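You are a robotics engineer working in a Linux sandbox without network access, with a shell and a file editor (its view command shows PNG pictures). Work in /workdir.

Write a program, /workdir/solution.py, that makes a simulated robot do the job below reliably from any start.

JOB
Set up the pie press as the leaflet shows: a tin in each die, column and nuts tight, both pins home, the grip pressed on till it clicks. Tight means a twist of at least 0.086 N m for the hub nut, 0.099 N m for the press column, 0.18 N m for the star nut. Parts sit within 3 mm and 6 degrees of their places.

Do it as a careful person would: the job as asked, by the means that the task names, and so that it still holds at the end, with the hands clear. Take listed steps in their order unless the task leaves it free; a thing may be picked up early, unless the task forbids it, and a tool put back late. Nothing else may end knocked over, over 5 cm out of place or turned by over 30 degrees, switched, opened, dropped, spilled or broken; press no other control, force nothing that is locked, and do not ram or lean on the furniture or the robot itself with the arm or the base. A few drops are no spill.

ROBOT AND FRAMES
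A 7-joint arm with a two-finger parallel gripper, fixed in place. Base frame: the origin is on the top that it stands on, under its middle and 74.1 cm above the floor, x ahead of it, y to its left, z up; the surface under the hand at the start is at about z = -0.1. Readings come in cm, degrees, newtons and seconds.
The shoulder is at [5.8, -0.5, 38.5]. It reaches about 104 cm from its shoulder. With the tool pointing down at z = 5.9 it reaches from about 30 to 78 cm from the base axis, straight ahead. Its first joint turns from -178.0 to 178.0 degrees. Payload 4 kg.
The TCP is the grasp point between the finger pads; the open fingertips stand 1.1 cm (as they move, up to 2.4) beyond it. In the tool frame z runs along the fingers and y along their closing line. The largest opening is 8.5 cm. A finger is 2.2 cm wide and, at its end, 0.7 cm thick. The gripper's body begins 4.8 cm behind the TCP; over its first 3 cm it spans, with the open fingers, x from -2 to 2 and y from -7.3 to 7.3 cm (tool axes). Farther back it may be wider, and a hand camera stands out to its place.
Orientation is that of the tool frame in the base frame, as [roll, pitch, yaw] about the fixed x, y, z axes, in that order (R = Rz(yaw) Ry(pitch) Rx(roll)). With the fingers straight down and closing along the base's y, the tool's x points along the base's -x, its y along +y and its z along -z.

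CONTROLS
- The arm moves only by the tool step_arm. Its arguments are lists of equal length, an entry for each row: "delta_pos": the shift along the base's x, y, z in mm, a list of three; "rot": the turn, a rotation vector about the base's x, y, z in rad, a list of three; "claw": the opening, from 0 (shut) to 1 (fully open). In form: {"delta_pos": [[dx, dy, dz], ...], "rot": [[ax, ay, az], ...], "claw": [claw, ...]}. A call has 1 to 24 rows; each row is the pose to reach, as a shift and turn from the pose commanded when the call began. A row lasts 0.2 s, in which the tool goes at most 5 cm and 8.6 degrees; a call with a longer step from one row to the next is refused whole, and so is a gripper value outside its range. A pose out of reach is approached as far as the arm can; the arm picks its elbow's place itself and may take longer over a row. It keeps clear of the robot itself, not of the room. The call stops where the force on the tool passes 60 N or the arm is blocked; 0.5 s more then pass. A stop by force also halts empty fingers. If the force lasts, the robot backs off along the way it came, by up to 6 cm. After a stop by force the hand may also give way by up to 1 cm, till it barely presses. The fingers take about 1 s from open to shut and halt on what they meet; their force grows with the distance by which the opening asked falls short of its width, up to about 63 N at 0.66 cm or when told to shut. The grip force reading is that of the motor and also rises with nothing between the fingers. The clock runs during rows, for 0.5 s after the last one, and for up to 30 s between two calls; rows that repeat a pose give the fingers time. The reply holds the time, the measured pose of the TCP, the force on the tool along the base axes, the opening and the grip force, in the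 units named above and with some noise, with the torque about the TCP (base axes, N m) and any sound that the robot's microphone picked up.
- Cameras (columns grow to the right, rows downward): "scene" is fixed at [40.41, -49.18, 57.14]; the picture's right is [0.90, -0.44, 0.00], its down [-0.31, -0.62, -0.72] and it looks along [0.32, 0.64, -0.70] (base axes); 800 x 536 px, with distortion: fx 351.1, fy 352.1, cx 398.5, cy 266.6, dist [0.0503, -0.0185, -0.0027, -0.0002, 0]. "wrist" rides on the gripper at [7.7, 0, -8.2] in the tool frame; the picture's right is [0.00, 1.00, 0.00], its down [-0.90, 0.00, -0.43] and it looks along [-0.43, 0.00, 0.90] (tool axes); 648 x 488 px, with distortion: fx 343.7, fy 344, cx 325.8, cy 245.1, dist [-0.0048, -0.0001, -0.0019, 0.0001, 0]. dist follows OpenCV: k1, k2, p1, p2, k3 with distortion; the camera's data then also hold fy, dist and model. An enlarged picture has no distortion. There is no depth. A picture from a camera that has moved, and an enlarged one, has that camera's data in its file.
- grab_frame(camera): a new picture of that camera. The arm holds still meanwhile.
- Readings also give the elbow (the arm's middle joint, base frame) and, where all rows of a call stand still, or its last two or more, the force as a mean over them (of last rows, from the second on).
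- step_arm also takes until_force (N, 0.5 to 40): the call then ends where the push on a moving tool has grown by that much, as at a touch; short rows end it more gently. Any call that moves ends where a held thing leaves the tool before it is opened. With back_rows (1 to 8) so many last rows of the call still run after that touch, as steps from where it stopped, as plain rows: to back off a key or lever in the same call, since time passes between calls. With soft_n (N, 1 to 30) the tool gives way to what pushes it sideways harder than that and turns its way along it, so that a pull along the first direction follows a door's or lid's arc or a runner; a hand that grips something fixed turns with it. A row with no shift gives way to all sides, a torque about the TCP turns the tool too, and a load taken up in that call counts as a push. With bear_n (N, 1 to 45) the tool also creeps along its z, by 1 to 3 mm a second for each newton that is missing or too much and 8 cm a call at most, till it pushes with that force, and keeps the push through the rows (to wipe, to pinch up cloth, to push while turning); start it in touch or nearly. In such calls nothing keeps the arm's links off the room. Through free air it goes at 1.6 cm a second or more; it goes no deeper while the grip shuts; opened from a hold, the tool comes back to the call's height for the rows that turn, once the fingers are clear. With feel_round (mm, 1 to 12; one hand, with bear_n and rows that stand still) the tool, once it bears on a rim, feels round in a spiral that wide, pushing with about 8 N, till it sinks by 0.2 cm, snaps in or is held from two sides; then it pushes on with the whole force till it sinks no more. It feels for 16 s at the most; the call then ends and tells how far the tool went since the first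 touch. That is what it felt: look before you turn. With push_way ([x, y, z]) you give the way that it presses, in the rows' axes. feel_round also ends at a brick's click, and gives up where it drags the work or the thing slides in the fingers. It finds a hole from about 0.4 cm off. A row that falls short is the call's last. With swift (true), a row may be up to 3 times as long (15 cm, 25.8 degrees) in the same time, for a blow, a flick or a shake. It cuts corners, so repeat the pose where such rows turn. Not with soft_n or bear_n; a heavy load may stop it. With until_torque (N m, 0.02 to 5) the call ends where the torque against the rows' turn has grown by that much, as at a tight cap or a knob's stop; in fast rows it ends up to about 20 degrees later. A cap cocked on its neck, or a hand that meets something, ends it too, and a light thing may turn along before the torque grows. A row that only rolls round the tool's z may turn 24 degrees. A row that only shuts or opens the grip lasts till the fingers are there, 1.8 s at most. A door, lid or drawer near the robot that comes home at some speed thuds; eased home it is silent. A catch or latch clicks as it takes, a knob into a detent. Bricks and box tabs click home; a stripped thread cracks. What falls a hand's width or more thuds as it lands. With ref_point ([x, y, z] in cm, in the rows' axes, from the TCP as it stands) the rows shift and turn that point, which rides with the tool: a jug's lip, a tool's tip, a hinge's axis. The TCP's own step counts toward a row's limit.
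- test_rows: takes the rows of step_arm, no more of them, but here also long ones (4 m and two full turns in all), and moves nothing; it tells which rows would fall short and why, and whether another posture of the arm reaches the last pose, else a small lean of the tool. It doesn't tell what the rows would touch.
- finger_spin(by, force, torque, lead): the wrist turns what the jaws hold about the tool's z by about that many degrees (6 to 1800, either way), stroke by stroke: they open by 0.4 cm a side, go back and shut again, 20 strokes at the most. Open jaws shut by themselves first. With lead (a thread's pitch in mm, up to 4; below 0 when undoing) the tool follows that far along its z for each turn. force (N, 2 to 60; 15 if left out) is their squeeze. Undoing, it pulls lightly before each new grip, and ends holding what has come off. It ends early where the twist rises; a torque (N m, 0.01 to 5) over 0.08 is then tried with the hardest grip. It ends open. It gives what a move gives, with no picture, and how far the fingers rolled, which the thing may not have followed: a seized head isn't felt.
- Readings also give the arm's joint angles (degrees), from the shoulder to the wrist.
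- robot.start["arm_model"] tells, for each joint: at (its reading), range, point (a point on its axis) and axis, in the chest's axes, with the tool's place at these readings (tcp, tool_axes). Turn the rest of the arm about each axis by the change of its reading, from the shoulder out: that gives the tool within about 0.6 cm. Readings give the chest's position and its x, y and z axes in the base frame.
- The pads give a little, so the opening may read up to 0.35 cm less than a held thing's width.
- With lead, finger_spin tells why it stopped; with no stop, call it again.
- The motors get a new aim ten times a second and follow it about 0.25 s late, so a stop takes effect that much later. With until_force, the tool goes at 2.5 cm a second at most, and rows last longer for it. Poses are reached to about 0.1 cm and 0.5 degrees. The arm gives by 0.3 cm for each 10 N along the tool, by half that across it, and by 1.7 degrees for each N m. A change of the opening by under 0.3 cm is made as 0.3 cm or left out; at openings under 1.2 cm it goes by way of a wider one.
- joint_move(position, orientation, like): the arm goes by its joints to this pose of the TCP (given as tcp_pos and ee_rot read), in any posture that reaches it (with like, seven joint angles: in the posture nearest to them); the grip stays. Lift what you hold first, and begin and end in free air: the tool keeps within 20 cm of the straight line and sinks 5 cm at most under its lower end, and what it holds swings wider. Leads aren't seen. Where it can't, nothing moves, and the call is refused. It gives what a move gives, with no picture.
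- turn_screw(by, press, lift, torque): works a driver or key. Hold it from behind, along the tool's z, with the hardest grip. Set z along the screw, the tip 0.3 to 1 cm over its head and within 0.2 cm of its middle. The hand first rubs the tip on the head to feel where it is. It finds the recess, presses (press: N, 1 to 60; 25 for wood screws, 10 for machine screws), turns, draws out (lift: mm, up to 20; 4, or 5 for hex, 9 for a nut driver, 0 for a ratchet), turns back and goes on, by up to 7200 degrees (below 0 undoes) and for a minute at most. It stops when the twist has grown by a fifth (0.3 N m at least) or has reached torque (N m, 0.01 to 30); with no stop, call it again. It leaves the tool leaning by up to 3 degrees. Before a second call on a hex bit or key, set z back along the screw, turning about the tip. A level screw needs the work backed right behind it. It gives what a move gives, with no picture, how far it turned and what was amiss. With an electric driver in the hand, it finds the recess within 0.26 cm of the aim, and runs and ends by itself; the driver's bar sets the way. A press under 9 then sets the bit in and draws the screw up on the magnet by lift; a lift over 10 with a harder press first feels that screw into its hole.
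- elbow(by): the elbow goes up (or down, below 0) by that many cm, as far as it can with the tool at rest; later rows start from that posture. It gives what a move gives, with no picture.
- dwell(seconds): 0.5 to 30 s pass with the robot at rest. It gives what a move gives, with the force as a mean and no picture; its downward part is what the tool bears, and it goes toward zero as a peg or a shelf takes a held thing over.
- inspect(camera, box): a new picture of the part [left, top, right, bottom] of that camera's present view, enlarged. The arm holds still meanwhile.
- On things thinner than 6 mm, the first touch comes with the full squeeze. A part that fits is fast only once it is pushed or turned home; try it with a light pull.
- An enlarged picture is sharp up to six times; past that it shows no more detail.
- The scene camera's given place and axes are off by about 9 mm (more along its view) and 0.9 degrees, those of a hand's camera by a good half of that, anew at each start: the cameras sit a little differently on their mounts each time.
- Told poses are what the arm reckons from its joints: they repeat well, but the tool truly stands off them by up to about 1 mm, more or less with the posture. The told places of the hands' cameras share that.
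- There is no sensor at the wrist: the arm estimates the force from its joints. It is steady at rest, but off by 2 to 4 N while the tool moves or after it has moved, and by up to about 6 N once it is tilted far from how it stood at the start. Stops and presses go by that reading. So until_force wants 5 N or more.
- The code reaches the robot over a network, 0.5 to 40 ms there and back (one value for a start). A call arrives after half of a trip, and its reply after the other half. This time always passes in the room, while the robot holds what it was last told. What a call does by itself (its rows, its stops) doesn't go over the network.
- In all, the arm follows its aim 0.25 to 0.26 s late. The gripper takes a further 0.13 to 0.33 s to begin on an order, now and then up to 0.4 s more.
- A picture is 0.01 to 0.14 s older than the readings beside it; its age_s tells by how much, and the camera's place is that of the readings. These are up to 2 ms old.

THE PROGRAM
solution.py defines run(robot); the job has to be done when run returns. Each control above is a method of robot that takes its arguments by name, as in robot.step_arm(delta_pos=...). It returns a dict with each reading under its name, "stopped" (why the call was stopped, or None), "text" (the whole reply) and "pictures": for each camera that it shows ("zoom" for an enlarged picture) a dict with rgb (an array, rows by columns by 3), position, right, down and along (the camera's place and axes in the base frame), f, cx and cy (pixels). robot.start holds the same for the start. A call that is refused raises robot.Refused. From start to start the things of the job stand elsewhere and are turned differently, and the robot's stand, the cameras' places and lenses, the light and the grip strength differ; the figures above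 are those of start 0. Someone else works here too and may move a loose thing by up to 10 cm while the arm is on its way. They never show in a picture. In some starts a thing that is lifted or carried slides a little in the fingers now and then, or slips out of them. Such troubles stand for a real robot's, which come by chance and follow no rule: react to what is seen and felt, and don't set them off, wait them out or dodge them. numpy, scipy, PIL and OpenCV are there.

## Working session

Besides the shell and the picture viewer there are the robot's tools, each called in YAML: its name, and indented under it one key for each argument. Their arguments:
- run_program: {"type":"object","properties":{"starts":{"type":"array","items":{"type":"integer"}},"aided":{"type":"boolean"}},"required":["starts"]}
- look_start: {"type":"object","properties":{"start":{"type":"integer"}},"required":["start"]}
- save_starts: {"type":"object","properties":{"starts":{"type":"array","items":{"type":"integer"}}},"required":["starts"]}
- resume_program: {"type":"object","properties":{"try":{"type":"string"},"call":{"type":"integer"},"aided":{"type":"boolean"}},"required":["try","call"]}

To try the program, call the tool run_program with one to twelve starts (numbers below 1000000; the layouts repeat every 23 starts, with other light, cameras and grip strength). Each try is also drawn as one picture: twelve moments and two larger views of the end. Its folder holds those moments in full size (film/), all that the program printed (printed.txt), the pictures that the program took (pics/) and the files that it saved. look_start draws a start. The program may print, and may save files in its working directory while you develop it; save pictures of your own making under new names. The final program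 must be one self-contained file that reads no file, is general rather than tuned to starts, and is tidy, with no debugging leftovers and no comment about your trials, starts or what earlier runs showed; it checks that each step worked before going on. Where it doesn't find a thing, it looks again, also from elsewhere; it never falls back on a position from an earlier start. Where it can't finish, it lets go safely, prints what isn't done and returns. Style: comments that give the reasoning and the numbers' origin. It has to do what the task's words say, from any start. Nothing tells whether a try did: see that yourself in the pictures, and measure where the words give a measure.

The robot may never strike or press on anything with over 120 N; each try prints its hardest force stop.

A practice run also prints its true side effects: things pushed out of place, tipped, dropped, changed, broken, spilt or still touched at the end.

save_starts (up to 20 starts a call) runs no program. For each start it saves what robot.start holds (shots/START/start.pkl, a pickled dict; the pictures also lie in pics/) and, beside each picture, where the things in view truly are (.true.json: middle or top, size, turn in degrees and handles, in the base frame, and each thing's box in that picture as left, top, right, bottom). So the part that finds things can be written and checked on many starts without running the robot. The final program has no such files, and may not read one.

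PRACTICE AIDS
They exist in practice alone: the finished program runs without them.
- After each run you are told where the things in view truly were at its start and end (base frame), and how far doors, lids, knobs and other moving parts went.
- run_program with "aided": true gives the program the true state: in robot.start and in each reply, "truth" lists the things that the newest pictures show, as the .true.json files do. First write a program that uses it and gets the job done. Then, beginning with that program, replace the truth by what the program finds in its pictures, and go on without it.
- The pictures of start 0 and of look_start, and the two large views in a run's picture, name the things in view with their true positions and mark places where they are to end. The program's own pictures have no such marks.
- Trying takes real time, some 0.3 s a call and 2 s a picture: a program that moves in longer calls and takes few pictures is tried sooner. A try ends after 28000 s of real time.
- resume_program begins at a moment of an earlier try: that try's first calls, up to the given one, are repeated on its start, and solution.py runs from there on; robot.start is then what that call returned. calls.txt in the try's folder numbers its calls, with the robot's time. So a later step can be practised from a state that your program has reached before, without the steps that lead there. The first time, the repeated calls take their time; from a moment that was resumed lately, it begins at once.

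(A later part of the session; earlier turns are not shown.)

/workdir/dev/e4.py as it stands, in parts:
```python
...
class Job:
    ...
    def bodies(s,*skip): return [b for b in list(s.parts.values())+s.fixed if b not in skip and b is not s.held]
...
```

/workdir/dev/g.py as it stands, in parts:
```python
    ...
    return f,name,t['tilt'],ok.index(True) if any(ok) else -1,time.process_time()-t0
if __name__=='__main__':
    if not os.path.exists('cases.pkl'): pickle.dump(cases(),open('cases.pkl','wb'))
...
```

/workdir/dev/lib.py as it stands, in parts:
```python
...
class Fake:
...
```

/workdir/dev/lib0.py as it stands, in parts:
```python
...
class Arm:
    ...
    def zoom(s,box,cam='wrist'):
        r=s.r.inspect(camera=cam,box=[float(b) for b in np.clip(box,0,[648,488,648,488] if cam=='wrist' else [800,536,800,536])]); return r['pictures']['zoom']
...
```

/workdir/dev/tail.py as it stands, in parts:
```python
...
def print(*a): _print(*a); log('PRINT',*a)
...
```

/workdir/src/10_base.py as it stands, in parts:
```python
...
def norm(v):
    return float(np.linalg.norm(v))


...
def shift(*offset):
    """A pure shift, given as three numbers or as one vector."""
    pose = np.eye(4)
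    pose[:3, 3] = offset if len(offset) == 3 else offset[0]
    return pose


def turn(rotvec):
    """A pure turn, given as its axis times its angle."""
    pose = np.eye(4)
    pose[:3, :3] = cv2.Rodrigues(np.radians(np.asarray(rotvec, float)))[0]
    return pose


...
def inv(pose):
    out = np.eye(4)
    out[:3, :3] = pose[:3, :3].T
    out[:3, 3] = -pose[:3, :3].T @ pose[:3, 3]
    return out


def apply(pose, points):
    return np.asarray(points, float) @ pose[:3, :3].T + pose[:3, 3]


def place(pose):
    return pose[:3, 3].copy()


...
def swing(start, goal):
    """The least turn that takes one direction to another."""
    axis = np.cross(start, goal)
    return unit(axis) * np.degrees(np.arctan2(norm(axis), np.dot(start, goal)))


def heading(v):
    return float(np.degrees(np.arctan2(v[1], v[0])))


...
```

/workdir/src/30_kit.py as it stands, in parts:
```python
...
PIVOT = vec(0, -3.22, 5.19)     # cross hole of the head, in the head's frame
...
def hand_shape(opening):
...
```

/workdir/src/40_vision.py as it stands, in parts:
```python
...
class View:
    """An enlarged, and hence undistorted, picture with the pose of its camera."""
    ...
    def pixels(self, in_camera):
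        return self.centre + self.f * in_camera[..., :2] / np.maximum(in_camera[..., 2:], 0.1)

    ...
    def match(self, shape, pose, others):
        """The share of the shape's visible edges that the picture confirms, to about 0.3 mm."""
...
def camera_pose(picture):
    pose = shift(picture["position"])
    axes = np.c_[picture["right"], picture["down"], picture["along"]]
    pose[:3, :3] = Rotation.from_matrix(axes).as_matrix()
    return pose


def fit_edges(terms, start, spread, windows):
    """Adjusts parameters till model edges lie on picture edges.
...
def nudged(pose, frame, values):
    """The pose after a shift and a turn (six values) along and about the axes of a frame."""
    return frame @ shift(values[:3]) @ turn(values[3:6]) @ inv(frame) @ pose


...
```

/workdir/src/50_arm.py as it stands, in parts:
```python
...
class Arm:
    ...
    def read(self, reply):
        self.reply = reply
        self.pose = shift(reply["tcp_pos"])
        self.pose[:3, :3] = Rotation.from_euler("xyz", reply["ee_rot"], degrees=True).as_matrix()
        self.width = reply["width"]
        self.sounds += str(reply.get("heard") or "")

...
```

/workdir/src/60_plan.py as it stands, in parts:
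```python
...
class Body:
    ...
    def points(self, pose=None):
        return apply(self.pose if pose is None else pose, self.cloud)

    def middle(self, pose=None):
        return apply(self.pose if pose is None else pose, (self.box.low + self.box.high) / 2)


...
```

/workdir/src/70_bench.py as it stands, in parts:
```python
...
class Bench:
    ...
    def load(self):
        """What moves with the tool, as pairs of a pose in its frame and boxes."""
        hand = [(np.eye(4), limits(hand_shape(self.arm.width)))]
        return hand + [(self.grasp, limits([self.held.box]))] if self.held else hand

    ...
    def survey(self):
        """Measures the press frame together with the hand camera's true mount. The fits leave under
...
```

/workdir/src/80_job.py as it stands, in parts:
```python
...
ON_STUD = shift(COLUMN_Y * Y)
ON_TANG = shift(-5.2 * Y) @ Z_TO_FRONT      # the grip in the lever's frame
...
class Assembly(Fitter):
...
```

View /workdir/runs/044_start188/film.png

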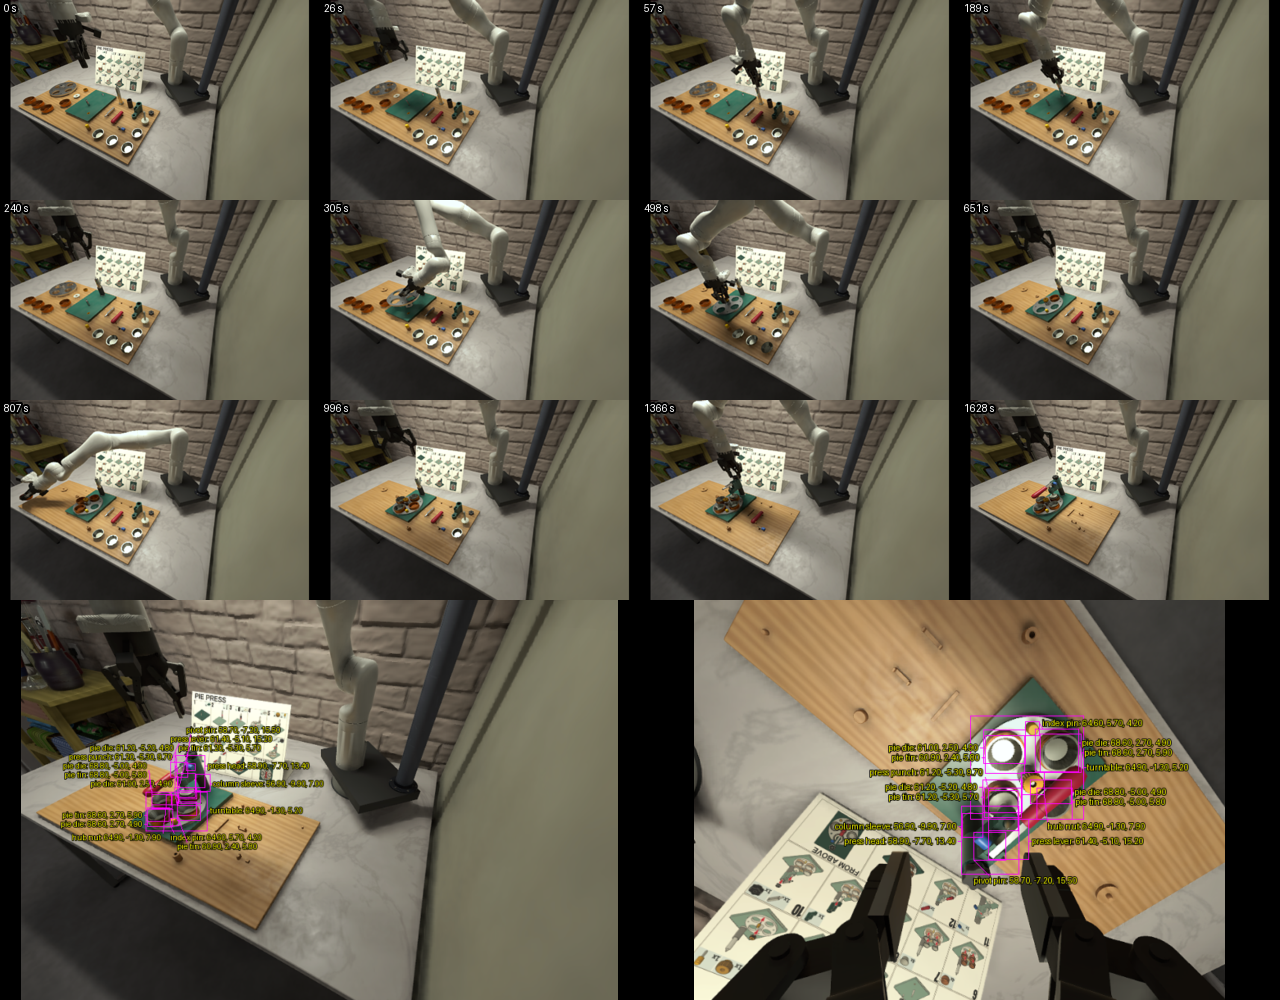

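View /workdir/tmp/v.png

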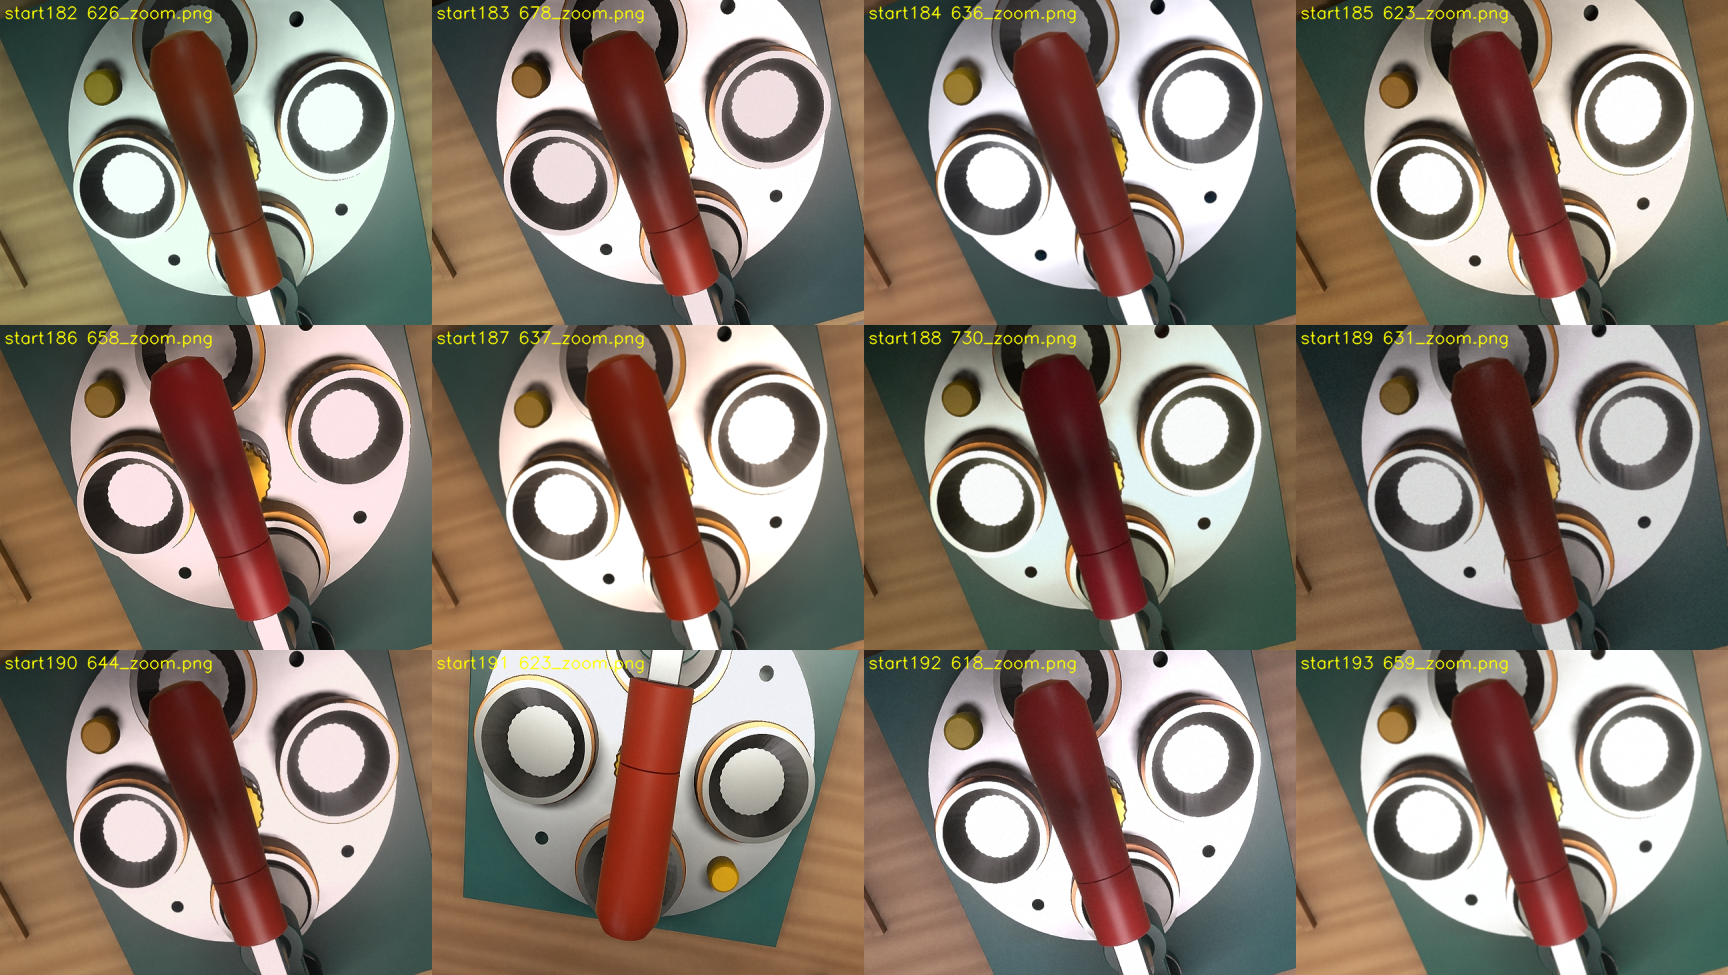

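```bash
cd /workdir && ls runs/044_start188/pics | tail -70 | grep png | tr '\n' ' '; ls runs/044_start188/pics | wc -l; cat src/70_bench.py
```

```text
650_zoom.png 651_zoom.png 652_zoom.png 655_zoom.png 656_zoom.png 658_zoom.png 661_zoom.png 663_zoom.png 665_zoom.png 667_zoom.png 670_zoom.png 673_zoom.png 680_zoom.png 681_zoom.png 683_zoom.png 686_zoom.png 688_zoom.png 691_zoom.png 693_zoom.png 696_zoom.png 702_zoom.png 703_zoom.png 705_zoom.png 707_zoom.png 709_zoom.png 712_zoom.png 713_zoom.png 714_zoom.png 718_zoom.png 719_zoom.png 721_zoom.png 724_zoom.png 726_zoom.png 728_zoom.png 730_zoom.png 432


# ---------------------------------------------------------------------------
# Keeping track of the work.
# ---------------------------------------------------------------------------

BASE = PLATE + SPINDLE + STUD
PLATE_CORNERS = [(x, y, 0) for x in (-9.5, 9.5) for y in (-9.5, 14.5)]

SEEN = 0.45         # a model laid over clutter matches about a third of its edges, over its part most
CERTAIN = 0.6       # clutter does not match this well from two sides
CLEARLY = 0.06      # a freer fit always matches a little better; it has to gain this much to be believed
PATCH = 12.0        # side of the square that is searched for a missing part in one picture

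ROUGHLY = Leeway((2, 2, 1, 0.6, 0.6, 4), (1.6, 1.6, 1.0), 0.4, [a * Z for a in (-2, 0, 2)])
SHOVED = Leeway((2, 2, 0, 0, 0, 4), (3, 3, 0), 0.3, grid((0, 0, 8), 2))
MOVED = Leeway((8, 8, 0, 0, 0, 20), (11, 11, 0), 0.4, grid((0, 0, 30), 2))
STANDING = Leeway((0.5, 0.5, 0, 0, 0, 2), (0.45, 0.45, 0), 0.15)
SEATED = Leeway((0.08, 0.08, 0.02, 0.1, 0.1, 1.5), (0.1, 0.1, 0), 0.1)
ASKEW = Leeway((0.5, 0.5, 0.3, 5, 5, 8), (0.6, 0.6, 0.6), 0.2, grid((8, 8, 0), 8))
# These are in tool axes: the pads centre a part, and mostly it only slides and swivels between them.
GRIPPED = Leeway((0.05, 0.03, 0.02, 0.1, 0.3, 0.1), (0.1, 0, 0), 0.1)
SLIPPED = Leeway((0.6, 0.04, 0.6, 0.5, 10, 0.5), (1.2, 0, 1.5), 0.15, grid((0, 24, 0), 4))
TWISTED = Leeway((0.6, 0.3, 0.6, 10, 10, 15), (0.6, 0.3, 0.6), 0.15, grid((10, 10, 20), 10))
CAUGHT = Leeway((0.6, 0.3, 3, 10, 10, 5), (0.6, 0.3, 4), 0.3, grid((12, 12, 0), 3))     # by its end, as it fell


class Bench:
    """Knows where the press and the parts are, looks for them and moves the hand among them."""

    def __init__(self, robot):
        self.arm = Arm(robot)
        self.eye = Eye(robot, self.arm)
        self.board, self.bodies = None, {}      # the board's frame is the press frame as first found
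        self.fixed_to_press = ["plate", "spindle", "stud"]
        self.held = self.grasp = None           # the part in the fingers, and its pose in the tool frame
        self.hold = None                        # how it is pinched
        self.plate_seen = None                  # the plate's pose as it last showed from the rest pose
        self.before = None                      # the scene camera's picture from before the present step
        self.blocked = []                       # tool poses that the fingers failed to reach in this step

    @property
    def press(self):
        return self.bodies["plate"].pose

    @property
    def parts(self):
        return [body for body in self.bodies.values() if isinstance(body, Part)]

    def room(self, *without):
        # Behind the board are the robot's own stand and a wall; the hand goes there only after a fallen part.
        rear = max(BOARD_HIGH[1], *(part.points(inv(self.board) @ part.pose)[:, 1].max() for part in self.parts)) + 3
        bodies = [body for body in self.bodies.values() if body not in (self.held, *without)]
        return Room(self.board, bodies, rear, self.blocked)

    def loose_near(self, part, pose, reach):
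        """The other parts not yet fitted that come within reach of a part at a pose, the nearest first."""
        gaps = {other: box_distances(other.points(inv(pose) @ other.pose), part.box.low, part.box.high).min()
                for other in self.parts if other is not part and other.name not in self.fixed_to_press}
        return [other for other in sorted(gaps, key=gaps.get) if gaps[other] < reach]

    def screens(self, body, point):
        """Shapes and poses of what may hide a body at a point from the hand camera."""
        near = [(other.shape, other.pose) for other in self.bodies.values()
                if other not in (body, self.held) and norm(other.middle() - point) < 12 + other.radius]
        if self.held not in (None, body):
            near.append((self.held.shape, self.arm.pose @ self.grasp))
        return near

    def load(self):
        """What moves with the tool, as pairs of a pose in its frame and boxes."""
        hand = [(np.eye(4), limits(hand_shape(self.arm.width)))]
        return hand + [(self.grasp, limits([self.held.box]))] if self.held else hand

    def travel(self, goal):
        """Takes the hand, with what it holds, to a pose by a clear way. An empty hand should arrive
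        with room for the wrist to turn on."""
        arm, pace = self.arm, 2.0 if self.held else 3.4
        for last_try in (False, False, True):
            route = self.room().route(arm.aim, goal, self.load(), pace)
            watch = self.mind_elbow if max(map(side_lean, [arm.aim, *route])) > 22 else None
            stopped = arm.glide(*route, pace=pace + 1.5, watch=watch) or ""
            joint_at_end = "at its end" in arm.reply["text"]
            self.check_grip()
            if self.held and stopped:
                self.look_in_hand()
            arrived = norm(place(arm.pose) - place(goal)) < 0.2 and norm(turn_between(arm.pose, goal)) < 1
            if arrived and (last_try or self.held or not arm.is_wound_up()):
                return
            if last_try or "force" in stopped or "outside" in stopped:
                raise Trouble(f"the hand did not arrive ({stopped})")
            if joint_at_end or arm.is_wound_up():
                with suppress(Trouble):
                    arm.unwind_above(goal, SWIVEL)

    def elbow_room(self):
        elbow = vec(*self.arm.reply["elbow"])
        x, y, _ = apply(inv(self.board), elbow)
        return min(SIDE_WALL - x, BACK_WALL - y,
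                   *(np.linalg.norm(body.points() - elbow, axis=1).min() for body in self.bodies.values()))

    def mind_elbow(self):
        """When the hand leans aside, the arm lets its elbow swing out by up to 4 cm a row. Raises it
        if it nears a wall or the leaflet, and tells how many rows may go by before the next check."""
        if self.elbow_room() < 15:
            with suppress(Trouble):
                self.arm.call("elbow", by=30)
        return max(3, int(self.elbow_room() / 4))

    def check_grip(self):
        """Fingers that have lost their part go on to the opening asked, which takes them a moment."""
        if not self.held:
            return
        if self.arm.width < self.hold.width - 0.3 or "left the tool" in (self.arm.reply["stopped"] or ""):
            self.arm.wait()
        if self.arm.width < self.arm.claw * FULL_OPENING + 0.1:
            part, self.held = self.held, None
            part.lost_at = self.arm.pose @ self.grasp
            raise Trouble(f"the {part.name} is not in the fingers")

    def look_in_hand(self):
        """Measures how the part sits in the fingers, where it may have slid."""
        self.check_grip()
        pose, frame = self.arm.pose @ self.grasp, self.arm.pose.copy()
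        frame[:3, 3] = apply(pose, self.hold.point)
        found = self.measure(self.held, pose, frame, GRIPPED, SLIPPED, TWISTED, CAUGHT)
        if found is None:
            self.arm.wait()
            self.check_grip()
            raise Trouble(f"the {self.held.name} does not show in the fingers")
        self.grasp = inv(self.arm.pose) @ found

    def find_plate(self):
        """The press frame to about 1 cm, from the first of several pictures that shows the plate."""
        for camera, pose in (("wrist", REST), ("wrist", tool_pose((48, 0, 37), -25)),
                             ("wrist", tool_pose((63, 0, 37), 180)), ("scene", tool_pose((35, 25, 37), -90))):
            self.arm.glide(pose)
            view = self.eye.picture(camera)
            found = [locate(view, BASE, guess, [], guess, ROUGHLY) for guess in plate_candidates(view)]
            press, quality = max(found, key=lambda result: result[1], default=(None, 0))
            if quality > SEEN:
                return level(press)
        raise Trouble("the base plate is not to be seen")

    def survey(self):
        """Measures the press frame together with the hand camera's true mount. The fits leave under
        1 mm of play, far less than the told mount is off. Pictures from all round tell the two
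        apart, since an error of the mount turns with the hand and the plate does not."""
        self.arm.rest()
        press = self.find_plate()
        middle = apply(press, np.mean(PLATE_CORNERS, 0))
        views, corners = [], []
        for yaw, lean in ((-45, 18), (-80, -15), (-160, 0), (-200, -25), (-270, 15), (-300, -5)):
            self.arm.glide(self.eye.viewpoint(middle, 36, bearing(middle) + yaw, lean))
            view = self.eye.look_at(apply(press, PLATE_CORNERS), 2)
            found, quality = locate(view, BASE, press, [], press, ROUGHLY)
            if quality > 0.6:
                views.append(view)
                corners.append(view.pixels(apply(inv(view.pose) @ found, PLATE_CORNERS)))
        if len(views) < 4:
            raise Trouble("the base plate does not show clearly enough")

        # The unknowns: the mount (6), the press frame (4) and the arm's own error at each picture (3).
        def poses(k):
            return lambda x: (shift(x[10 + 3 * k:13 + 3 * k]) @ views[k].told @ shift(x[:3]) @ turn(x[3:6]),
                              shift(x[6:9]) @ press @ turn(x[9] * Z))

        def misfit(x):
            pairs = [poses(k)(x) for k in range(len(views))]
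            pixels = [view.pixels(apply(inv(camera) @ plate, PLATE_CORNERS))
                      for view, (camera, plate) in zip(views, pairs)]
            return np.r_[x / spread, np.subtract(pixels, corners).ravel()]

        spread = np.r_[[0.6] * 6, [3.0] * 4, [0.035] * 3 * len(views)]
        x = fit_edges([(view, BASE, [], poses(k)) for k, view in enumerate(views)],
                      least_squares(misfit, 0 * spread).x, spread, (0.15, 0.08, 0.04, 0.04))
        self.eye.mount = shift(x[:3]) @ turn(x[3:6])
        self.board = poses(0)(x)[1]
        self.bodies = lay_out(self.board)
        self.withdraw()
        self.find_leaflet()
        self.before = self.overview()

    def find_leaflet(self):
        """It stands somewhere behind the board, where a part that rolls off comes to lie against it."""
        behind = self.board @ shift(0, BOARD_HIGH[1] + 8, BOARD_LOW[2])
        anywhere = Leeway((12, 12, 0, 0, 0, 20), (12, 6, 0), 0.5, grid((0, 0, 24), 1.5))
        found, quality = locate(self.eye.picture("wrist"), LEAFLET + PRINT, behind, [], behind, anywhere)
        if quality > SEEN:
            self.bodies["leaflet"] = Body("leaflet", LEAFLET, found)

    def viewpoints(self, target, distance):
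        """Up to three tool poses that look at a point from different sides, with nothing in between."""
        room, load = self.room(), self.load()
        poses = [self.eye.viewpoint(target, distance + more, bearing(target) + yaw, lean)
                 for yaw in range(-300, -20, 30) for lean in range(-60, 61, 15) for more in (0, 7)]
        cameras = np.array([place(pose @ self.eye.on_tool) for pose in poses])
        near, screens = target + grid((2, 2, 0), 2), self.screens(None, target)
        costs = vec(*[room.cost(pose, [self.arm.width]) for pose in poses])
        for k in np.flatnonzero(costs < np.inf):
            ray = cameras[k] - target
            costs[k] += norm(ray) / 5 + 8 * hidden_by(screens, near + 3 * unit(ray), cameras[k]).mean()
            if min(room.least_gap(poses[k], load, 3.0), 1.5 * reach_margin(poses[k])) < 3.0:
                costs[k] = np.inf
        return [poses[k] for k in best_apart(1 / (1 + costs), cameras, 3, 0.45 * distance)]

    def withdraw(self):
        """Goes to the rest pose. The plate stands loose on the board, so a sideways push or someone else
        may have shifted the whole press; seen from one and the same posture, a shift of 1.5 mm shows."""
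        with suppress(Trouble):
            self.travel(REST)
        self.arm.rest()
        self.arm.open_to(FULL_OPENING)
        self.arm.wait()
        plate = self.bodies["plate"]
        for leeway in (SHOVED, MOVED, SHOVED):
            found, quality = locate(self.eye.look_at(plate.points(), leeway.reach[0]), PLATE, plate.pose,
                                    self.screens(plate, plate.middle()), plate.pose, leeway)
            if quality > SEEN:
                self.follow_plate(found)
            if quality > CERTAIN and leeway is SHOVED:
                break
        if quality < SEEN:
            raise Trouble("the base plate is no longer to be seen")

    def follow_plate(self, seen):
        if self.plate_seen is None:
            self.plate_seen = seen
        if abs(apply(seen, PLATE_CORNERS) - apply(self.plate_seen, PLATE_CORNERS)).max() > 0.15:
            change, self.plate_seen = seen @ inv(self.plate_seen), seen
            for name in self.fixed_to_press:
                self.bodies[name].pose = change @ self.bodies[name].pose

    def measure(self, part, pose, frame, *leeways, to_beat=SEEN):
        """Fits a part near a pose in a new picture; None if it isn't there. One picture shows depth
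        poorly, so each wider leeway has to give a clearly better match than those before it."""
        view = self.eye.look_at(part.points(pose), 1.0)
        others = self.screens(part, part.middle(pose))
        best = None
        for leeway in leeways:
            found, quality = locate(view, part.shape, pose, others, frame, leeway)
            if quality > to_beat:
                best, to_beat = found, quality
            # The lever is seen edge on, where a wrong height and slope can match better by chance.
            to_beat += CLEARLY * (2.5 if part.shape is LEVER else 1)
            if to_beat > 0.88:      # hardly any fit matches better than that
                break
        return best

    def sight(self, part, likely=STANDING):
        """Looks closely at a part where it was last known, and tells whether it is there."""
        found = self.measure(part, part.pose, shift(part.middle()), likely, ASKEW)
        part.pose, part.lost_at = (part.pose, part.pose) if found is None else (found, None)
        return found is not None

    def visit(self, part):
        """Goes to look at a part, from up to three sides, and searches for it if it is gone. Tells
        whether it is still where it was."""
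        known = part.pose
        for viewpoint in self.viewpoints(part.middle(), 16 + part.radius):
            self.travel(viewpoint)
            there = self.sight(part) and part.sits_at(known)
            part.pose = known
            if there:
                return True
        part.lost_at = known
        self.search(part)
        return part.sits_at(known)

    def twins(self, part):
        """The other parts of its kind whose places are known."""
        return [other for other in self.parts
                if other.kind == part.kind and other is not part and other.lost_at is None]

    def share_buried(self, part, pose):
        """The share of a part at a pose that would lie so deep in the press as to show from no side."""
        press = [(body.shape, body.pose) for body in map(self.bodies.get, self.fixed_to_press)]
        buried = part.points(pose) + NEARLY * Z
        for side in (pose[:3, 2], Z + X, Z + Y, Z - X, Z - Y):
            buried = buried[hidden_by(press, buried, place(pose) + 50 * side)]
        return len(buried) / len(part.cloud)

    def ground(self, *without):
        """What a fallen part can come to lie on; it slides off the leaflet."""
        return self.room(self.bodies.get("leaflet"), *without)

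    def guesses(self, part, view, spot, attitudes, ground, count):
        """Tries each attitude at every place round a spot, at the height where the part would rest there
        on that ground. Returns the `count` poses that match a picture best."""
        spots, poses, scores = spot + grid((PATCH / 2 + 1, PATCH / 2 + 1, 0), part.stride), [], []
        for twin in self.twins(part):
            spots = spots[np.linalg.norm((spots - twin.middle())[:, :2], axis=1) > 1.2]
        for attitude in attitudes:
            places = ground.settled(part.points(attitude), spots)
            middle = np.median(places, 0)
            score = view.scan(part.shape, shift(middle) @ attitude, [], places - middle, part.stride)
            for k in best_apart(score, places, 3, 1.5):
                poses.append(shift(places[k]) @ attitude)
                scores.append(score[k])
        marks = np.array([np.r_[part.middle(pose), 3 * pose[:3, 2], 3 * pose[:3, 1] * (part.repeat == 360)]
                          for pose in poses])
        return [poses[k] for k in best_apart(scores, marks, count, 1.0)]

    def candidates(self, part, view, spot, leaning):
        """Poses near a spot at which a picture may show the part, the likeliest first. It may lie on
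        other loose parts or under them."""
        ground, bare = self.ground(part), self.ground(part, *self.loose_near(part, part.pose, np.inf))
        guesses = self.guesses(part, view, spot, part.resting(8), ground, 8)
        guesses += self.guesses(part, view, spot, part.resting(8), bare, 4)
        guesses += self.guesses(part, view, spot, part.leaning(12) if leaning else [], ground, 20)
        guesses += [pose for pose in (part.pose, part.lost_at, part.seat) if pose is not None]
        found = sorted((self.refine(part, [view], guess, part.stride) for guess in guesses), key=lambda pair: -pair[1])
        middles = np.array([part.middle(pose) for pose, _ in found])
        return [found[k][0] for k in best_apart([quality - SEEN for _, quality in found], middles, 2, 1.0)]

    def refine(self, part, views, pose, slack):
        """Fits a part, free in all directions, to pictures. Returns its pose and its match, in which the
        worst picture counts most. A few edges match anywhere, so a part that is largely hidden counts less,
        and where it would lie within another thing, that thing's edges have matched."""
        frame, others = shift(part.middle(pose)), self.screens(part, part.middle(pose))
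        terms = [(view, part.shape, others, lambda x, view=view: (view.pose, nudged(pose, frame, x))) for view in views]
        found = nudged(pose, frame, fit_edges(terms, np.zeros(6), (1, 1, 1, 15, 15, 15), np.geomspace(slack, 0.02, 6)))
        if any(norm(twin.middle() - part.middle(found)) < 1 for twin in self.twins(part)):
            return found, 0.0
        matches = [view.match(part.shape, found, others)
                   * min(1, view.share_shown(part.points(found), others) / 0.6) ** 0.4 for view in views]
        return found, (min(matches) + np.mean(matches)) / 2 - 0.3 * self.share_buried(part, found)

    def cross_check(self, part, view, pose):
        """Looks at a candidate from another side, which also fixes its depth. Returns pose and match."""
        middle = part.middle(pose)
        ray = unit(place(view.pose) - middle)
        self.travel(min(self.viewpoints(middle, 18 + part.radius), default=REST,
                        key=lambda tool: unit(place(tool @ self.eye.on_tool) - middle) @ ray))
        second = self.eye.look_at(part.points(pose), 1.5)
        pose, _ = locate(second, part.shape, pose, self.screens(part, middle), shift(middle) @ turn(swing(Z, ray)),
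                         Leeway((0.1, 0.1, 1.5, 0, 0, 0), (0, 0, 2.4), 0.2))
        pose, quality = self.refine(part, [view, second], pose, 0.15)
        return self.ground(part).laid_flat(part, pose), quality

    def overview(self):
        return self.eye.look_at(apply(self.board, grid((42, 21, 0), 21) + BOARD * Z), 6, "scene")

    def changed_spots(self):
        """Where the table looks different from before the present step, the clearest first."""
        self.withdraw()
        spots = apply(self.board, grid((56, 30, 0), 1.0) + 10 * Y)
        spots = self.ground().settled(np.zeros((1, 3)), spots) + 0.5 * Z
        return spots[best_apart(self.overview().change_at(spots, self.before) - 0.04, spots, 5, PATCH / 2)]

    def sightings(self, part, hints):
        """Looks for a missing part: first where something has changed, then patch by patch outward from
        where it was lost. Near there it may lean on something or be hidden from one side."""
        last = part.middle(part.lost_at)
        spots = last * (X + Y) + self.press[2, 3] * Z + grid((4 * PATCH, 4 * PATCH, 0), PATCH)
        spots = list(spots[box_distances(apply(inv(self.board), spots), BOARD_LOW, BOARD_HIGH + 5 * Y) < 6])
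        spots += [] if part.seat is None else [part.middle(part.seat)]
        ranked = [(0.2 * k, hint) for k, hint in enumerate(hints)]
        ranked += [(0.3 + norm((spot - last)[:2]) / PATCH, spot) for spot in spots]
        looks = sorted((rank + side, k, side) for k, (rank, _) in enumerate(ranked) for side in range(3))
        for _, k, side in looks[:40]:
            rank, spot = ranked[k]
            with suppress(Trouble):
                for viewpoint in self.viewpoints(spot, 22 + part.radius)[side:side + 1]:
                    self.travel(viewpoint)
                    view = self.eye.look_at([spot], 0.7 * PATCH + part.radius)
                    for pose in self.candidates(part, view, spot, leaning=rank < 1.8):
                        yield self.cross_check(part, view, pose)

    def search(self, part, hints=None):
        """If a part is missing, finds it. Clutter can pass for a small part, so a weak match is
        believed only when further looks bring no better one."""
        if part.lost_at is None:
            return
        best = None, SEEN + CLEARLY
        for count, found in enumerate(self.sightings(part, self.changed_spots() if hints is None else hints)):
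            best = max(best, found, key=lambda pair: pair[1])
            if best[0] is not None and best[1] > CERTAIN - 0.005 * count:
                break
        if best[0] is None:
            raise Trouble(f"the {part.name} is not to be found")
        part.pose, part.lost_at = best[0], None
```

```bash
cd /workdir && cat dev/lib.py; cat dev/fin.py; sed -n '/^class Eye/,$p' src/50_arm.py; sed -n '/^class View/,/def pixels/p' src/40_vision.py; cat runs/044_start188/pics/730_zoom.json; ls runs/044_start188/pics | head -30 | tr '\n' ' '; grep -n -A12 "def sits_at" src/*.py
```

```text
import glob,pickle,json,sys,os,time
os.chdir('/workdir/tmp')
exec(''.join(open(f).read() for f in sorted(glob.glob('/workdir/src/*.py'))))
np.set_printoptions(precision=2,suppress=True,linewidth=200)
def six(P): return np.r_[place(P),turn_between(np.eye(4),P)]
def press_of(k):
    t=json.load(open(f'/workdir/shots/{k}/pics/000_scene.true.json'))['things']
    g={x['name']:vec(*x['centre']) for x in t}
    a,b=g['turntable'],g['press punch']; yaw=heading(b-a)-heading(vec(71.5,-1.5))
    return shift(b[0],b[1],b[2]-4.8-BOARD)@turn(yaw*Z)@shift(-39,-4,0)
class Fake:
    def __init__(s,k=1): s.start=pickle.load(open(f'/workdir/shots/{k}/start.pkl','rb'))
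def job_of(k):
    j=Assembly(Fake(k)); j.board=press_of(k); j.bodies=lay_out(j.board); j.bodies['leaflet']=Body('leaflet',LEAFLET,j.board@shift(-4.5,19.5,-3.25)); return j
def load_view(pattern):
    d,poses,st=pickle.load(open(sorted(glob.glob('/workdir/runs/'+pattern))[0],'rb'))
    v=View.__new__(View); v.__dict__=d; v.image=np.float32(cv2.imdecode(v.image,1)); v.smooth=cv2.GaussianBlur(v.image,(0,0),1.0); v.maps={}
    j=Assembly(Fake()); j.arm.width=v.hand[0]; j.arm.pose=j.arm.aim=st['tool']; v.hand=(hand_shape(v.hand[0]),v.hand[1])
    j.board,j.eye.mount,j.eye.on_tool,j.fixed_to_press=st['board'],st['mount'],st['on_tool'],list(st['fixed']); j.bodies=lay_out(j.board)
    for n,p in st['poses'].items():
        if n in j.bodies: j.bodies[n].pose=p
    if 'leaflet' in st['poses']: j.bodies['leaflet']=Body('leaflet',LEAFLET,st['poses']['leaflet'])
    for n,m in st.get('marks',{}).items(): j.bodies[n].lost_at,j.bodies[n].seat=m
    j.st=st; j.held=j.bodies.get(st['held']); j.grasp=st['grasp']; j.eye.look_at=lambda *a:v
    return v,poses,j
def overlay(v,items):
    im=np.uint8(v.image)
    for (sh,P,oth),col in zip(items,[(255,0,255),(0,255,0),(0,255,255)]*9):
        p,n,w=v.outline(sh,P,oth,5)
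        for q in v.pixels(apply(inv(v.pose)@P,p)): cv2.circle(im,(int(q[0]*8),int(q[1]*8)),7,col,-1,cv2.LINE_AA,3)
    return im[...,::-1]
def pic_view(d,k=0):
    """k-th zoom picture of a run, with the surveyed mount; returns view and board"""
    f=sorted(glob.glob(d+'/pics/*zoom.json'))[k]; c=json.load(open(f)); st=pickle.load(open(d+'/state_survey.pkl','rb'))[0]
    c['rgb']=cv2.imread(f[:-4]+'png')[...,::-1]
    return View(c,st['mount'],(hand_shape(8.5),camera_pose(c)@inv(st['on_tool']))),st['board']
exec(open('/workdir/dev/lib.py').read())
for d in sorted(glob.glob(f'/workdir/runs/{sys.argv[1]}*')):
    _,poses,st=pickle.load(open(sorted(glob.glob(d+'/v*.pkl'))[-1],'rb')); P=inv(st['poses']['plate'])
    g=P@poses[-1]; h=P@st['poses']['head']; l=P@st['poses']['lever']
    print(d[-3:],'grip mid',apply(g,4.45*Z),'axis deg',np.degrees(g[[0,2],2]).round(1),'head yaw %.1f lever yaw %.1f'%(heading(h[:3,0]),heading(l[:3,0])),'plate',six(inv(st['board'])@st['poses']['plate'])[[0,1,5]])
class Eye:
    """The cameras. `mount` is how the hand camera truly sits against its told pose."""

    def __init__(self, robot, arm):
        self.robot, self.arm = robot, arm
        self.lenses = robot.start["pictures"]
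        self.on_tool = inv(arm.pose) @ camera_pose(self.lenses["wrist"])
        self.mount = np.eye(4)

    def picture(self, camera, box=None):
        rows, columns = self.lenses[camera]["rgb"].shape[:2]
        box = np.clip([0, 0, columns, rows] if box is None else box, 0, [columns, rows] * 2)
        picture = self.robot.inspect(camera=camera, box=[float(edge) for edge in box])["pictures"]["zoom"]
        return View(picture, self.mount if camera == "wrist" else np.eye(4),
                    (hand_shape(self.arm.width), self.arm.pose))

    def look_at(self, points, margin, camera="wrist"):
        """An enlarged picture that holds the points with `margin` cm around them."""
        lens = self.lenses[camera]
        pose = self.arm.pose @ self.on_tool @ self.mount if camera == "wrist" else camera_pose(lens)
        seen = apply(inv(pose), points)
        scale = lens["f"] / np.maximum(seen[:, 2:], 3.0)
        pixels = vec(lens["cx"], lens["cy"]) + seen[:, :2] * scale
        size = vec(*lens["rgb"].shape[1::-1])
        low = np.clip((pixels - margin * scale).min(0), 0, size)
        high = np.clip((pixels + margin * scale).max(0), 0, size)
        half = size / 2 * max(1 / 6, *((high - low) / size))       # sharp up to six times
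        middle = np.clip((low + high) / 2, half, size - half)
        return self.picture(camera, np.r_[middle - half, middle + half])

    def viewpoint(self, target, distance, yaw, lean):
        """The tool pose that has the target a little above the picture's middle, clear of the fingers."""
        attitude = tool_pose((0, 0, 0), yaw, lean)
        return shift(target - apply(attitude @ self.on_tool, distance * unit((0, -0.2, 1)))) @ attitude
class View:
    """An enlarged, and hence undistorted, picture with the pose of its camera."""

    def __init__(self, picture, mount, hand):
        self.image = np.asarray(picture["rgb"], np.float32)
        self.f = picture["f"]
        self.centre = vec(picture["cx"], picture["cy"]) - 0.5
        self.size = vec(*self.image.shape[1::-1])
        self.told = camera_pose(picture)
        self.pose = self.told @ mount
        self.hand = hand
        self.smooth = cv2.GaussianBlur(self.image, (0, 0), 1.0)
        # Most pixels lie on no edge, so the median step between neighbours is the grain.
        self.grain = max(0.5, float(np.median(np.linalg.norm(np.diff(self.smooth[::3], axis=1), axis=2))))
        self.maps = {}

    def pixels(self, in_camera):
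{"position": [70.07, 1.92, 34.74], "right": [0.4889, -0.8724, 0.0005], "down": [-0.787, -0.4409, 0.4317], "along": [-0.3764, -0.2113, -0.902], "f": 877.8, "cx": 325.9, "cy": 414.8, "age_s": 0.126}000_scene.json 000_scene.png 000_wrist.json 000_wrist.png 005_zoom.json 005_zoom.png 008_zoom.json 008_zoom.png 010_zoom.json 010_zoom.png 013_zoom.json 013_zoom.png 015_zoom.json 015_zoom.png 018_zoom.json 018_zoom.png 020_zoom.json 020_zoom.png 029_zoom.json 029_zoom.png 030_zoom.json 030_zoom.png 031_zoom.json 031_zoom.png 038_zoom.json 038_zoom.png 039_zoom.json 039_zoom.png 043_zoom.json 043_zoom.png src/60_plan.py:74:    def sits_at(self, pose):
src/60_plan.py-75-        return norm(self.middle() - self.middle(pose)) < NEARLY and norm(swing(pose[:3, 2], self.pose[:3, 2])) < 5
src/60_plan.py-76-
src/60_plan.py-77-    def is_entered(self):
src/60_plan.py-78-        """Whether it is on its way into its seat, near enough to be caught there."""
src/60_plan.py-79-        if self.seat is None:
src/60_plan.py-80-            return False
src/60_plan.py-81-        x, y, z = place(inv(self.seat) @ self.pose)
src/60_plan.py-82-        return np.hypot(x, y) < 0.5 and z < 3.2 and norm(swing(self.seat[:3, 2], self.pose[:3, 2])) < 20
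src/60_plan.py-83-
src/60_plan.py-84-    def centre_on(self, seat):
src/60_plan.py-85-        """A round seat fixes all but the part's turn, and more exactly than a picture does."""
src/60_plan.py-86-        self.pose = seat @ turn(heading((inv(seat) @ self.pose)[:3, 0]) * Z)
```

```bash
cd /workdir && python3 - <<'E'
import cv2,glob,numpy as np
fs=sorted(glob.glob('runs/044_start188/pics/*zoom.png'))[-30:]
ims=[]
for f in fs:
    im=cv2.resize(cv2.imread(f),(300,226),interpolation=cv2.INTER_AREA); cv2.putText(im,f.split('/')[-1][:3],(4,18),0,.6,(0,255,255),2,cv2.LINE_AA); ims.append(im)
cv2.imwrite('tmp/v188.png',np.vstack([np.hstack(ims[i:i+6]) for i in range(0,30,6)]))
E
```

```text
(no output)
```

View /workdir/tmp/v188.png

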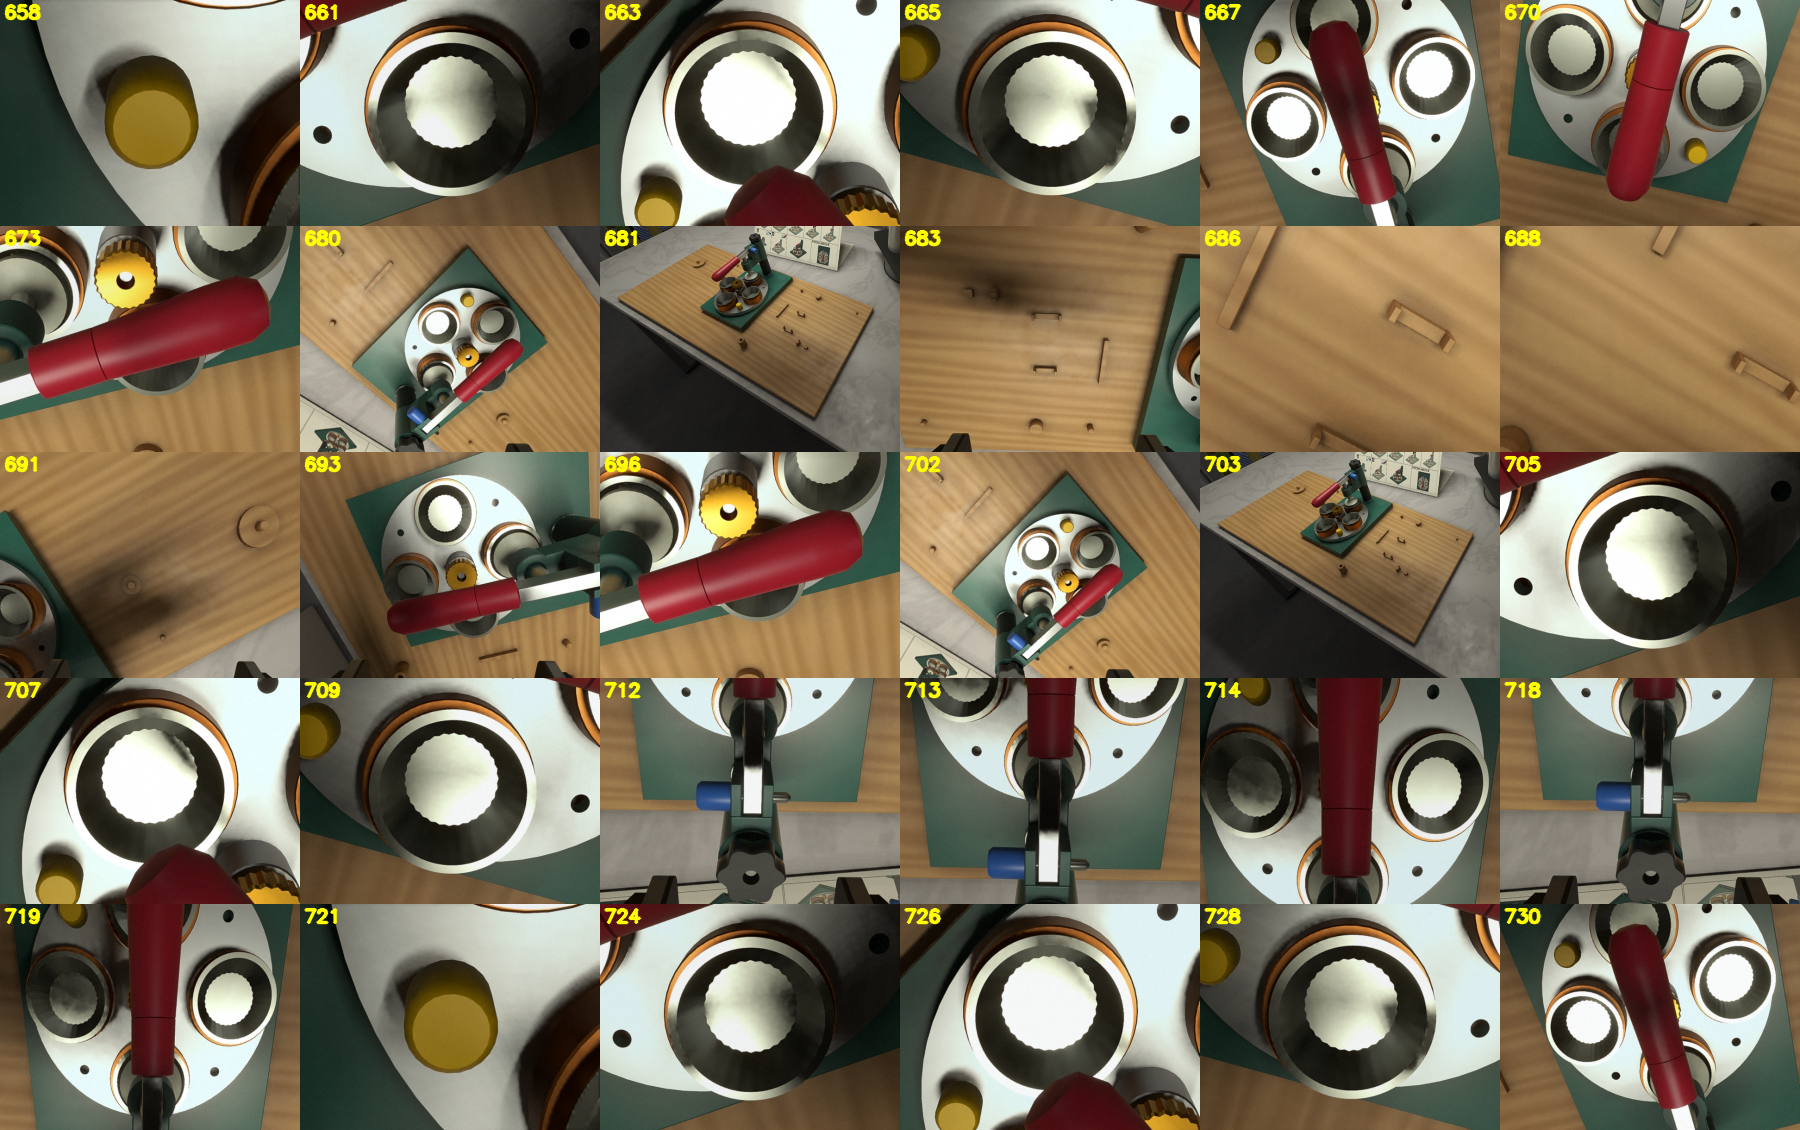

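```bash
cd /workdir && cat > dev/fin2.py <<'E'
# fin2.py RUN: for clean runs, redo the survey from the saved pictures and fit the grip in all late views
exec(open('/workdir/dev/lib.py').read())
class Done(Exception): pass
def replay(d):
    fs=sorted(glob.glob(d+'/pics/*zoom.json')); j=Assembly(Fake()); it=iter(fs)
    def view(f,w=8.5):
        c=json.load(open(f)); c['rgb']=cv2.imread(f[:-4]+'png')[...,::-1]
        return View(c,j.eye.mount,(hand_shape(w),camera_pose(c)@inv(j.eye.on_tool)))
    j.eye.picture=lambda *a,**k:view(next(it)); j.eye.look_at=j.eye.picture
    j.arm.glide=j.arm.rest=lambda *a,**k:None
    def stop(): raise Done
    j.withdraw=stop
    try: j.survey()
    except Done: pass
    return j,fs,view
if __name__=='__main__':
  for d in sorted(glob.glob(f'/workdir/runs/{sys.argv[1]}*')):
    j,fs,view=replay(d); B=j.board; g=j.bodies['grip']
    lever=B@ON_STUD@shift(7*Z)@shift(PIVOT); nom=lever@turn(2*X)@ON_TANG
    vs=[view(f,5) for f in fs[-9:]]
    def shown(v):
        p=v.pixels(apply(inv(v.pose),g.points(nom))); return ((p>0)&(p<v.size)).all(1).mean()
    vs=[v for v in vs if shown(v)>.5]; fr=shift(g.middle(nom))
    terms=[(v,g.shape,[],lambda x,v=v:(v.pose,nudged(nom,fr,x))) for v in vs]
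    P=nudged(nom,fr,fit_edges(terms,np.zeros(6),(.5,.5,.5,4,4,4),np.geomspace(.3,.02,7)))
    print(d[-3:],len(vs),'views; grip middle off (press axes)',apply(inv(B),g.middle(P))-apply(inv(B),g.middle(nom)),'tilt %.1f'%norm(swing(nom[:3,2],P[:3,2])),'match',np.array([v.match(g.shape,P,[]) for v in vs]),'press',place(B),'%.1f'%heading(B[:3,0]))
E
python3 dev/fin2.py 044
```

```text
182 3 views; grip middle off (press axes) [-0.02 -0.02 -0.07] tilt 0.3 match [0.88 0.86 0.83] press [64.67 -1.34  2.8 ] 137.8
183 3 views; grip middle off (press axes) [ 0.05 -0.08 -0.2 ] tilt 0.7 match [0.86 0.89 0.84] press [61.18 -5.31  2.45] 134.7
184 3 views; grip middle off (press axes) [ 0.06 -0.03 -0.27] tilt 1.2 match [0.79 0.84 0.79] press [ 63.01 -10.51   3.17] 130.4
185 3 views; grip middle off (press axes) [-0.1  -0.   -0.11] tilt 1.1 match [0.86 0.84 0.74] press [62.13  1.65  2.45] 142.2
186 3 views; grip middle off (press axes) [ 0.03  0.02 -0.26] tilt 1.5 match [0.79 0.81 0.82] press [63.98  0.64  2.75] 140.4
187 3 views; grip middle off (press axes) [-0.04 -0.03 -0.2 ] tilt 1.1 match [0.79 0.78 0.63] press [61.31 -7.76  2.31] 131.4
188 3 views; grip middle off (press axes) [-0.07  0.   -0.32] tilt 2.9 match [0.86 0.83 0.81] press [64.87 -1.31  3.05] 136.8
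189 3 views; grip middle off (press axes) [ 0.01 -0.09 -0.14] tilt 1.3 match [0.75 0.78 0.67] press [63.58  3.49  2.65] 140.5
190 3 views; grip middle off (press axes) [-0.05 -0.06 -0.14] tilt 0.8 match [0.88 0.87 0.85] press [63.38  0.39  2.39] 140.9
191 4 views; grip middle off (press axes) [ 0.05  0.05 -0.34] tilt 1.9 match [0.73 0.74 0.79 0.35] press [61.09 -8.95  3.05] 131.8
192 3 views; grip middle off (press axes) [-0.01 -0.07 -0.06] tilt 0.3 match [0.89 0.89 0.87] press [61.95 -3.03  3.13] 136.4
193 3 views; grip middle off (press axes) [-0.03 -0.02 -0.16] tilt 1.4 match [0.78 0.79 0.72] press [61.57 -1.35  3.14] 138.3
```

```bash
cd /workdir && cat runs/044_start188/printed.txt; for d in runs/044_*; do echo $d $(grep -c finger_spin $d/calls.txt) $(cmp $d/solution.py solution.py && echo same); done; grep -n -E "^(STATIONS|BUSH|PIVOT|COLUMN_Y|NEARLY)" src/*.py; sed -n 1,40p src/10_base.py
```

```text
Setback at the die 4: the die 4 is not in the fingers.
Setback at the grip: the grip is out of its place.
The pie press is set up.
runs/044_start182 8 same
runs/044_start183 8 same
runs/044_start184 8 same
runs/044_start185 8 same
runs/044_start186 8 same
runs/044_start187 8 same
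runs/044_start188 8 same
runs/044_start189 8 same
runs/044_start190 8 same
runs/044_start191 8 same
runs/044_start192 8 same
runs/044_start193 8 same
src/30_kit.py:13:COLUMN_Y = 11.8         # stud for the column
src/30_kit.py:14:STATIONS = [5.4 * way for way in (Y, -X, -Y, X)]        # where the turntable carries the dies
src/30_kit.py:15:BUSH = vec(4.95, -4.95, 0)      # hole in the plate for the index pin
src/30_kit.py:16:PIVOT = vec(0, -3.22, 5.19)     # cross hole of the head, in the head's frame
src/30_kit.py:60:PIVOT_PIN = [Lathe([(0, 0), (0.145, 0), (0.3, 0.2), (0.3, 3.2), (0.8, 3.2), (0.8, 4.85), (0.645, 5.0), (0, 5.0)],
src/60_plan.py:8:NEARLY = 0.25       # a part this near its place is there; the job allows 0.3
"""Sets up the pie press in the order of its leaflet.

Every part is modelled as a few simple solids. The hand camera is calibrated on the base plate, and
each part is then measured where it lies, in the fingers and in its place. Parts are pushed in under a
force limit, threads are turned up to a torque, and the grip is pressed on till its click is heard.
A part that has been moved or has slipped out of the fingers is searched for and taken again.
"""

from collections import Counter, namedtuple
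from contextlib import suppress
from functools import cache, cached_property, partial

import cv2
import numpy as np
from scipy.optimize import least_squares
from scipy.spatial.transform import Rotation


# ---------------------------------------------------------------------------
# Poses. Lengths are in cm and angles in degrees; a pose is a 4 x 4 matrix.
# ---------------------------------------------------------------------------

X, Y, Z = np.eye(3)


def vec(*values):
    return np.array(values, float)


def norm(v):
    return float(np.linalg.norm(v))


def unit(v):
    return np.asarray(v, float) / max(norm(v), 1e-12)


def shift(*offset):
    """A pure shift, given as three numbers or as one vector."""
    pose = np.eye(4)
```

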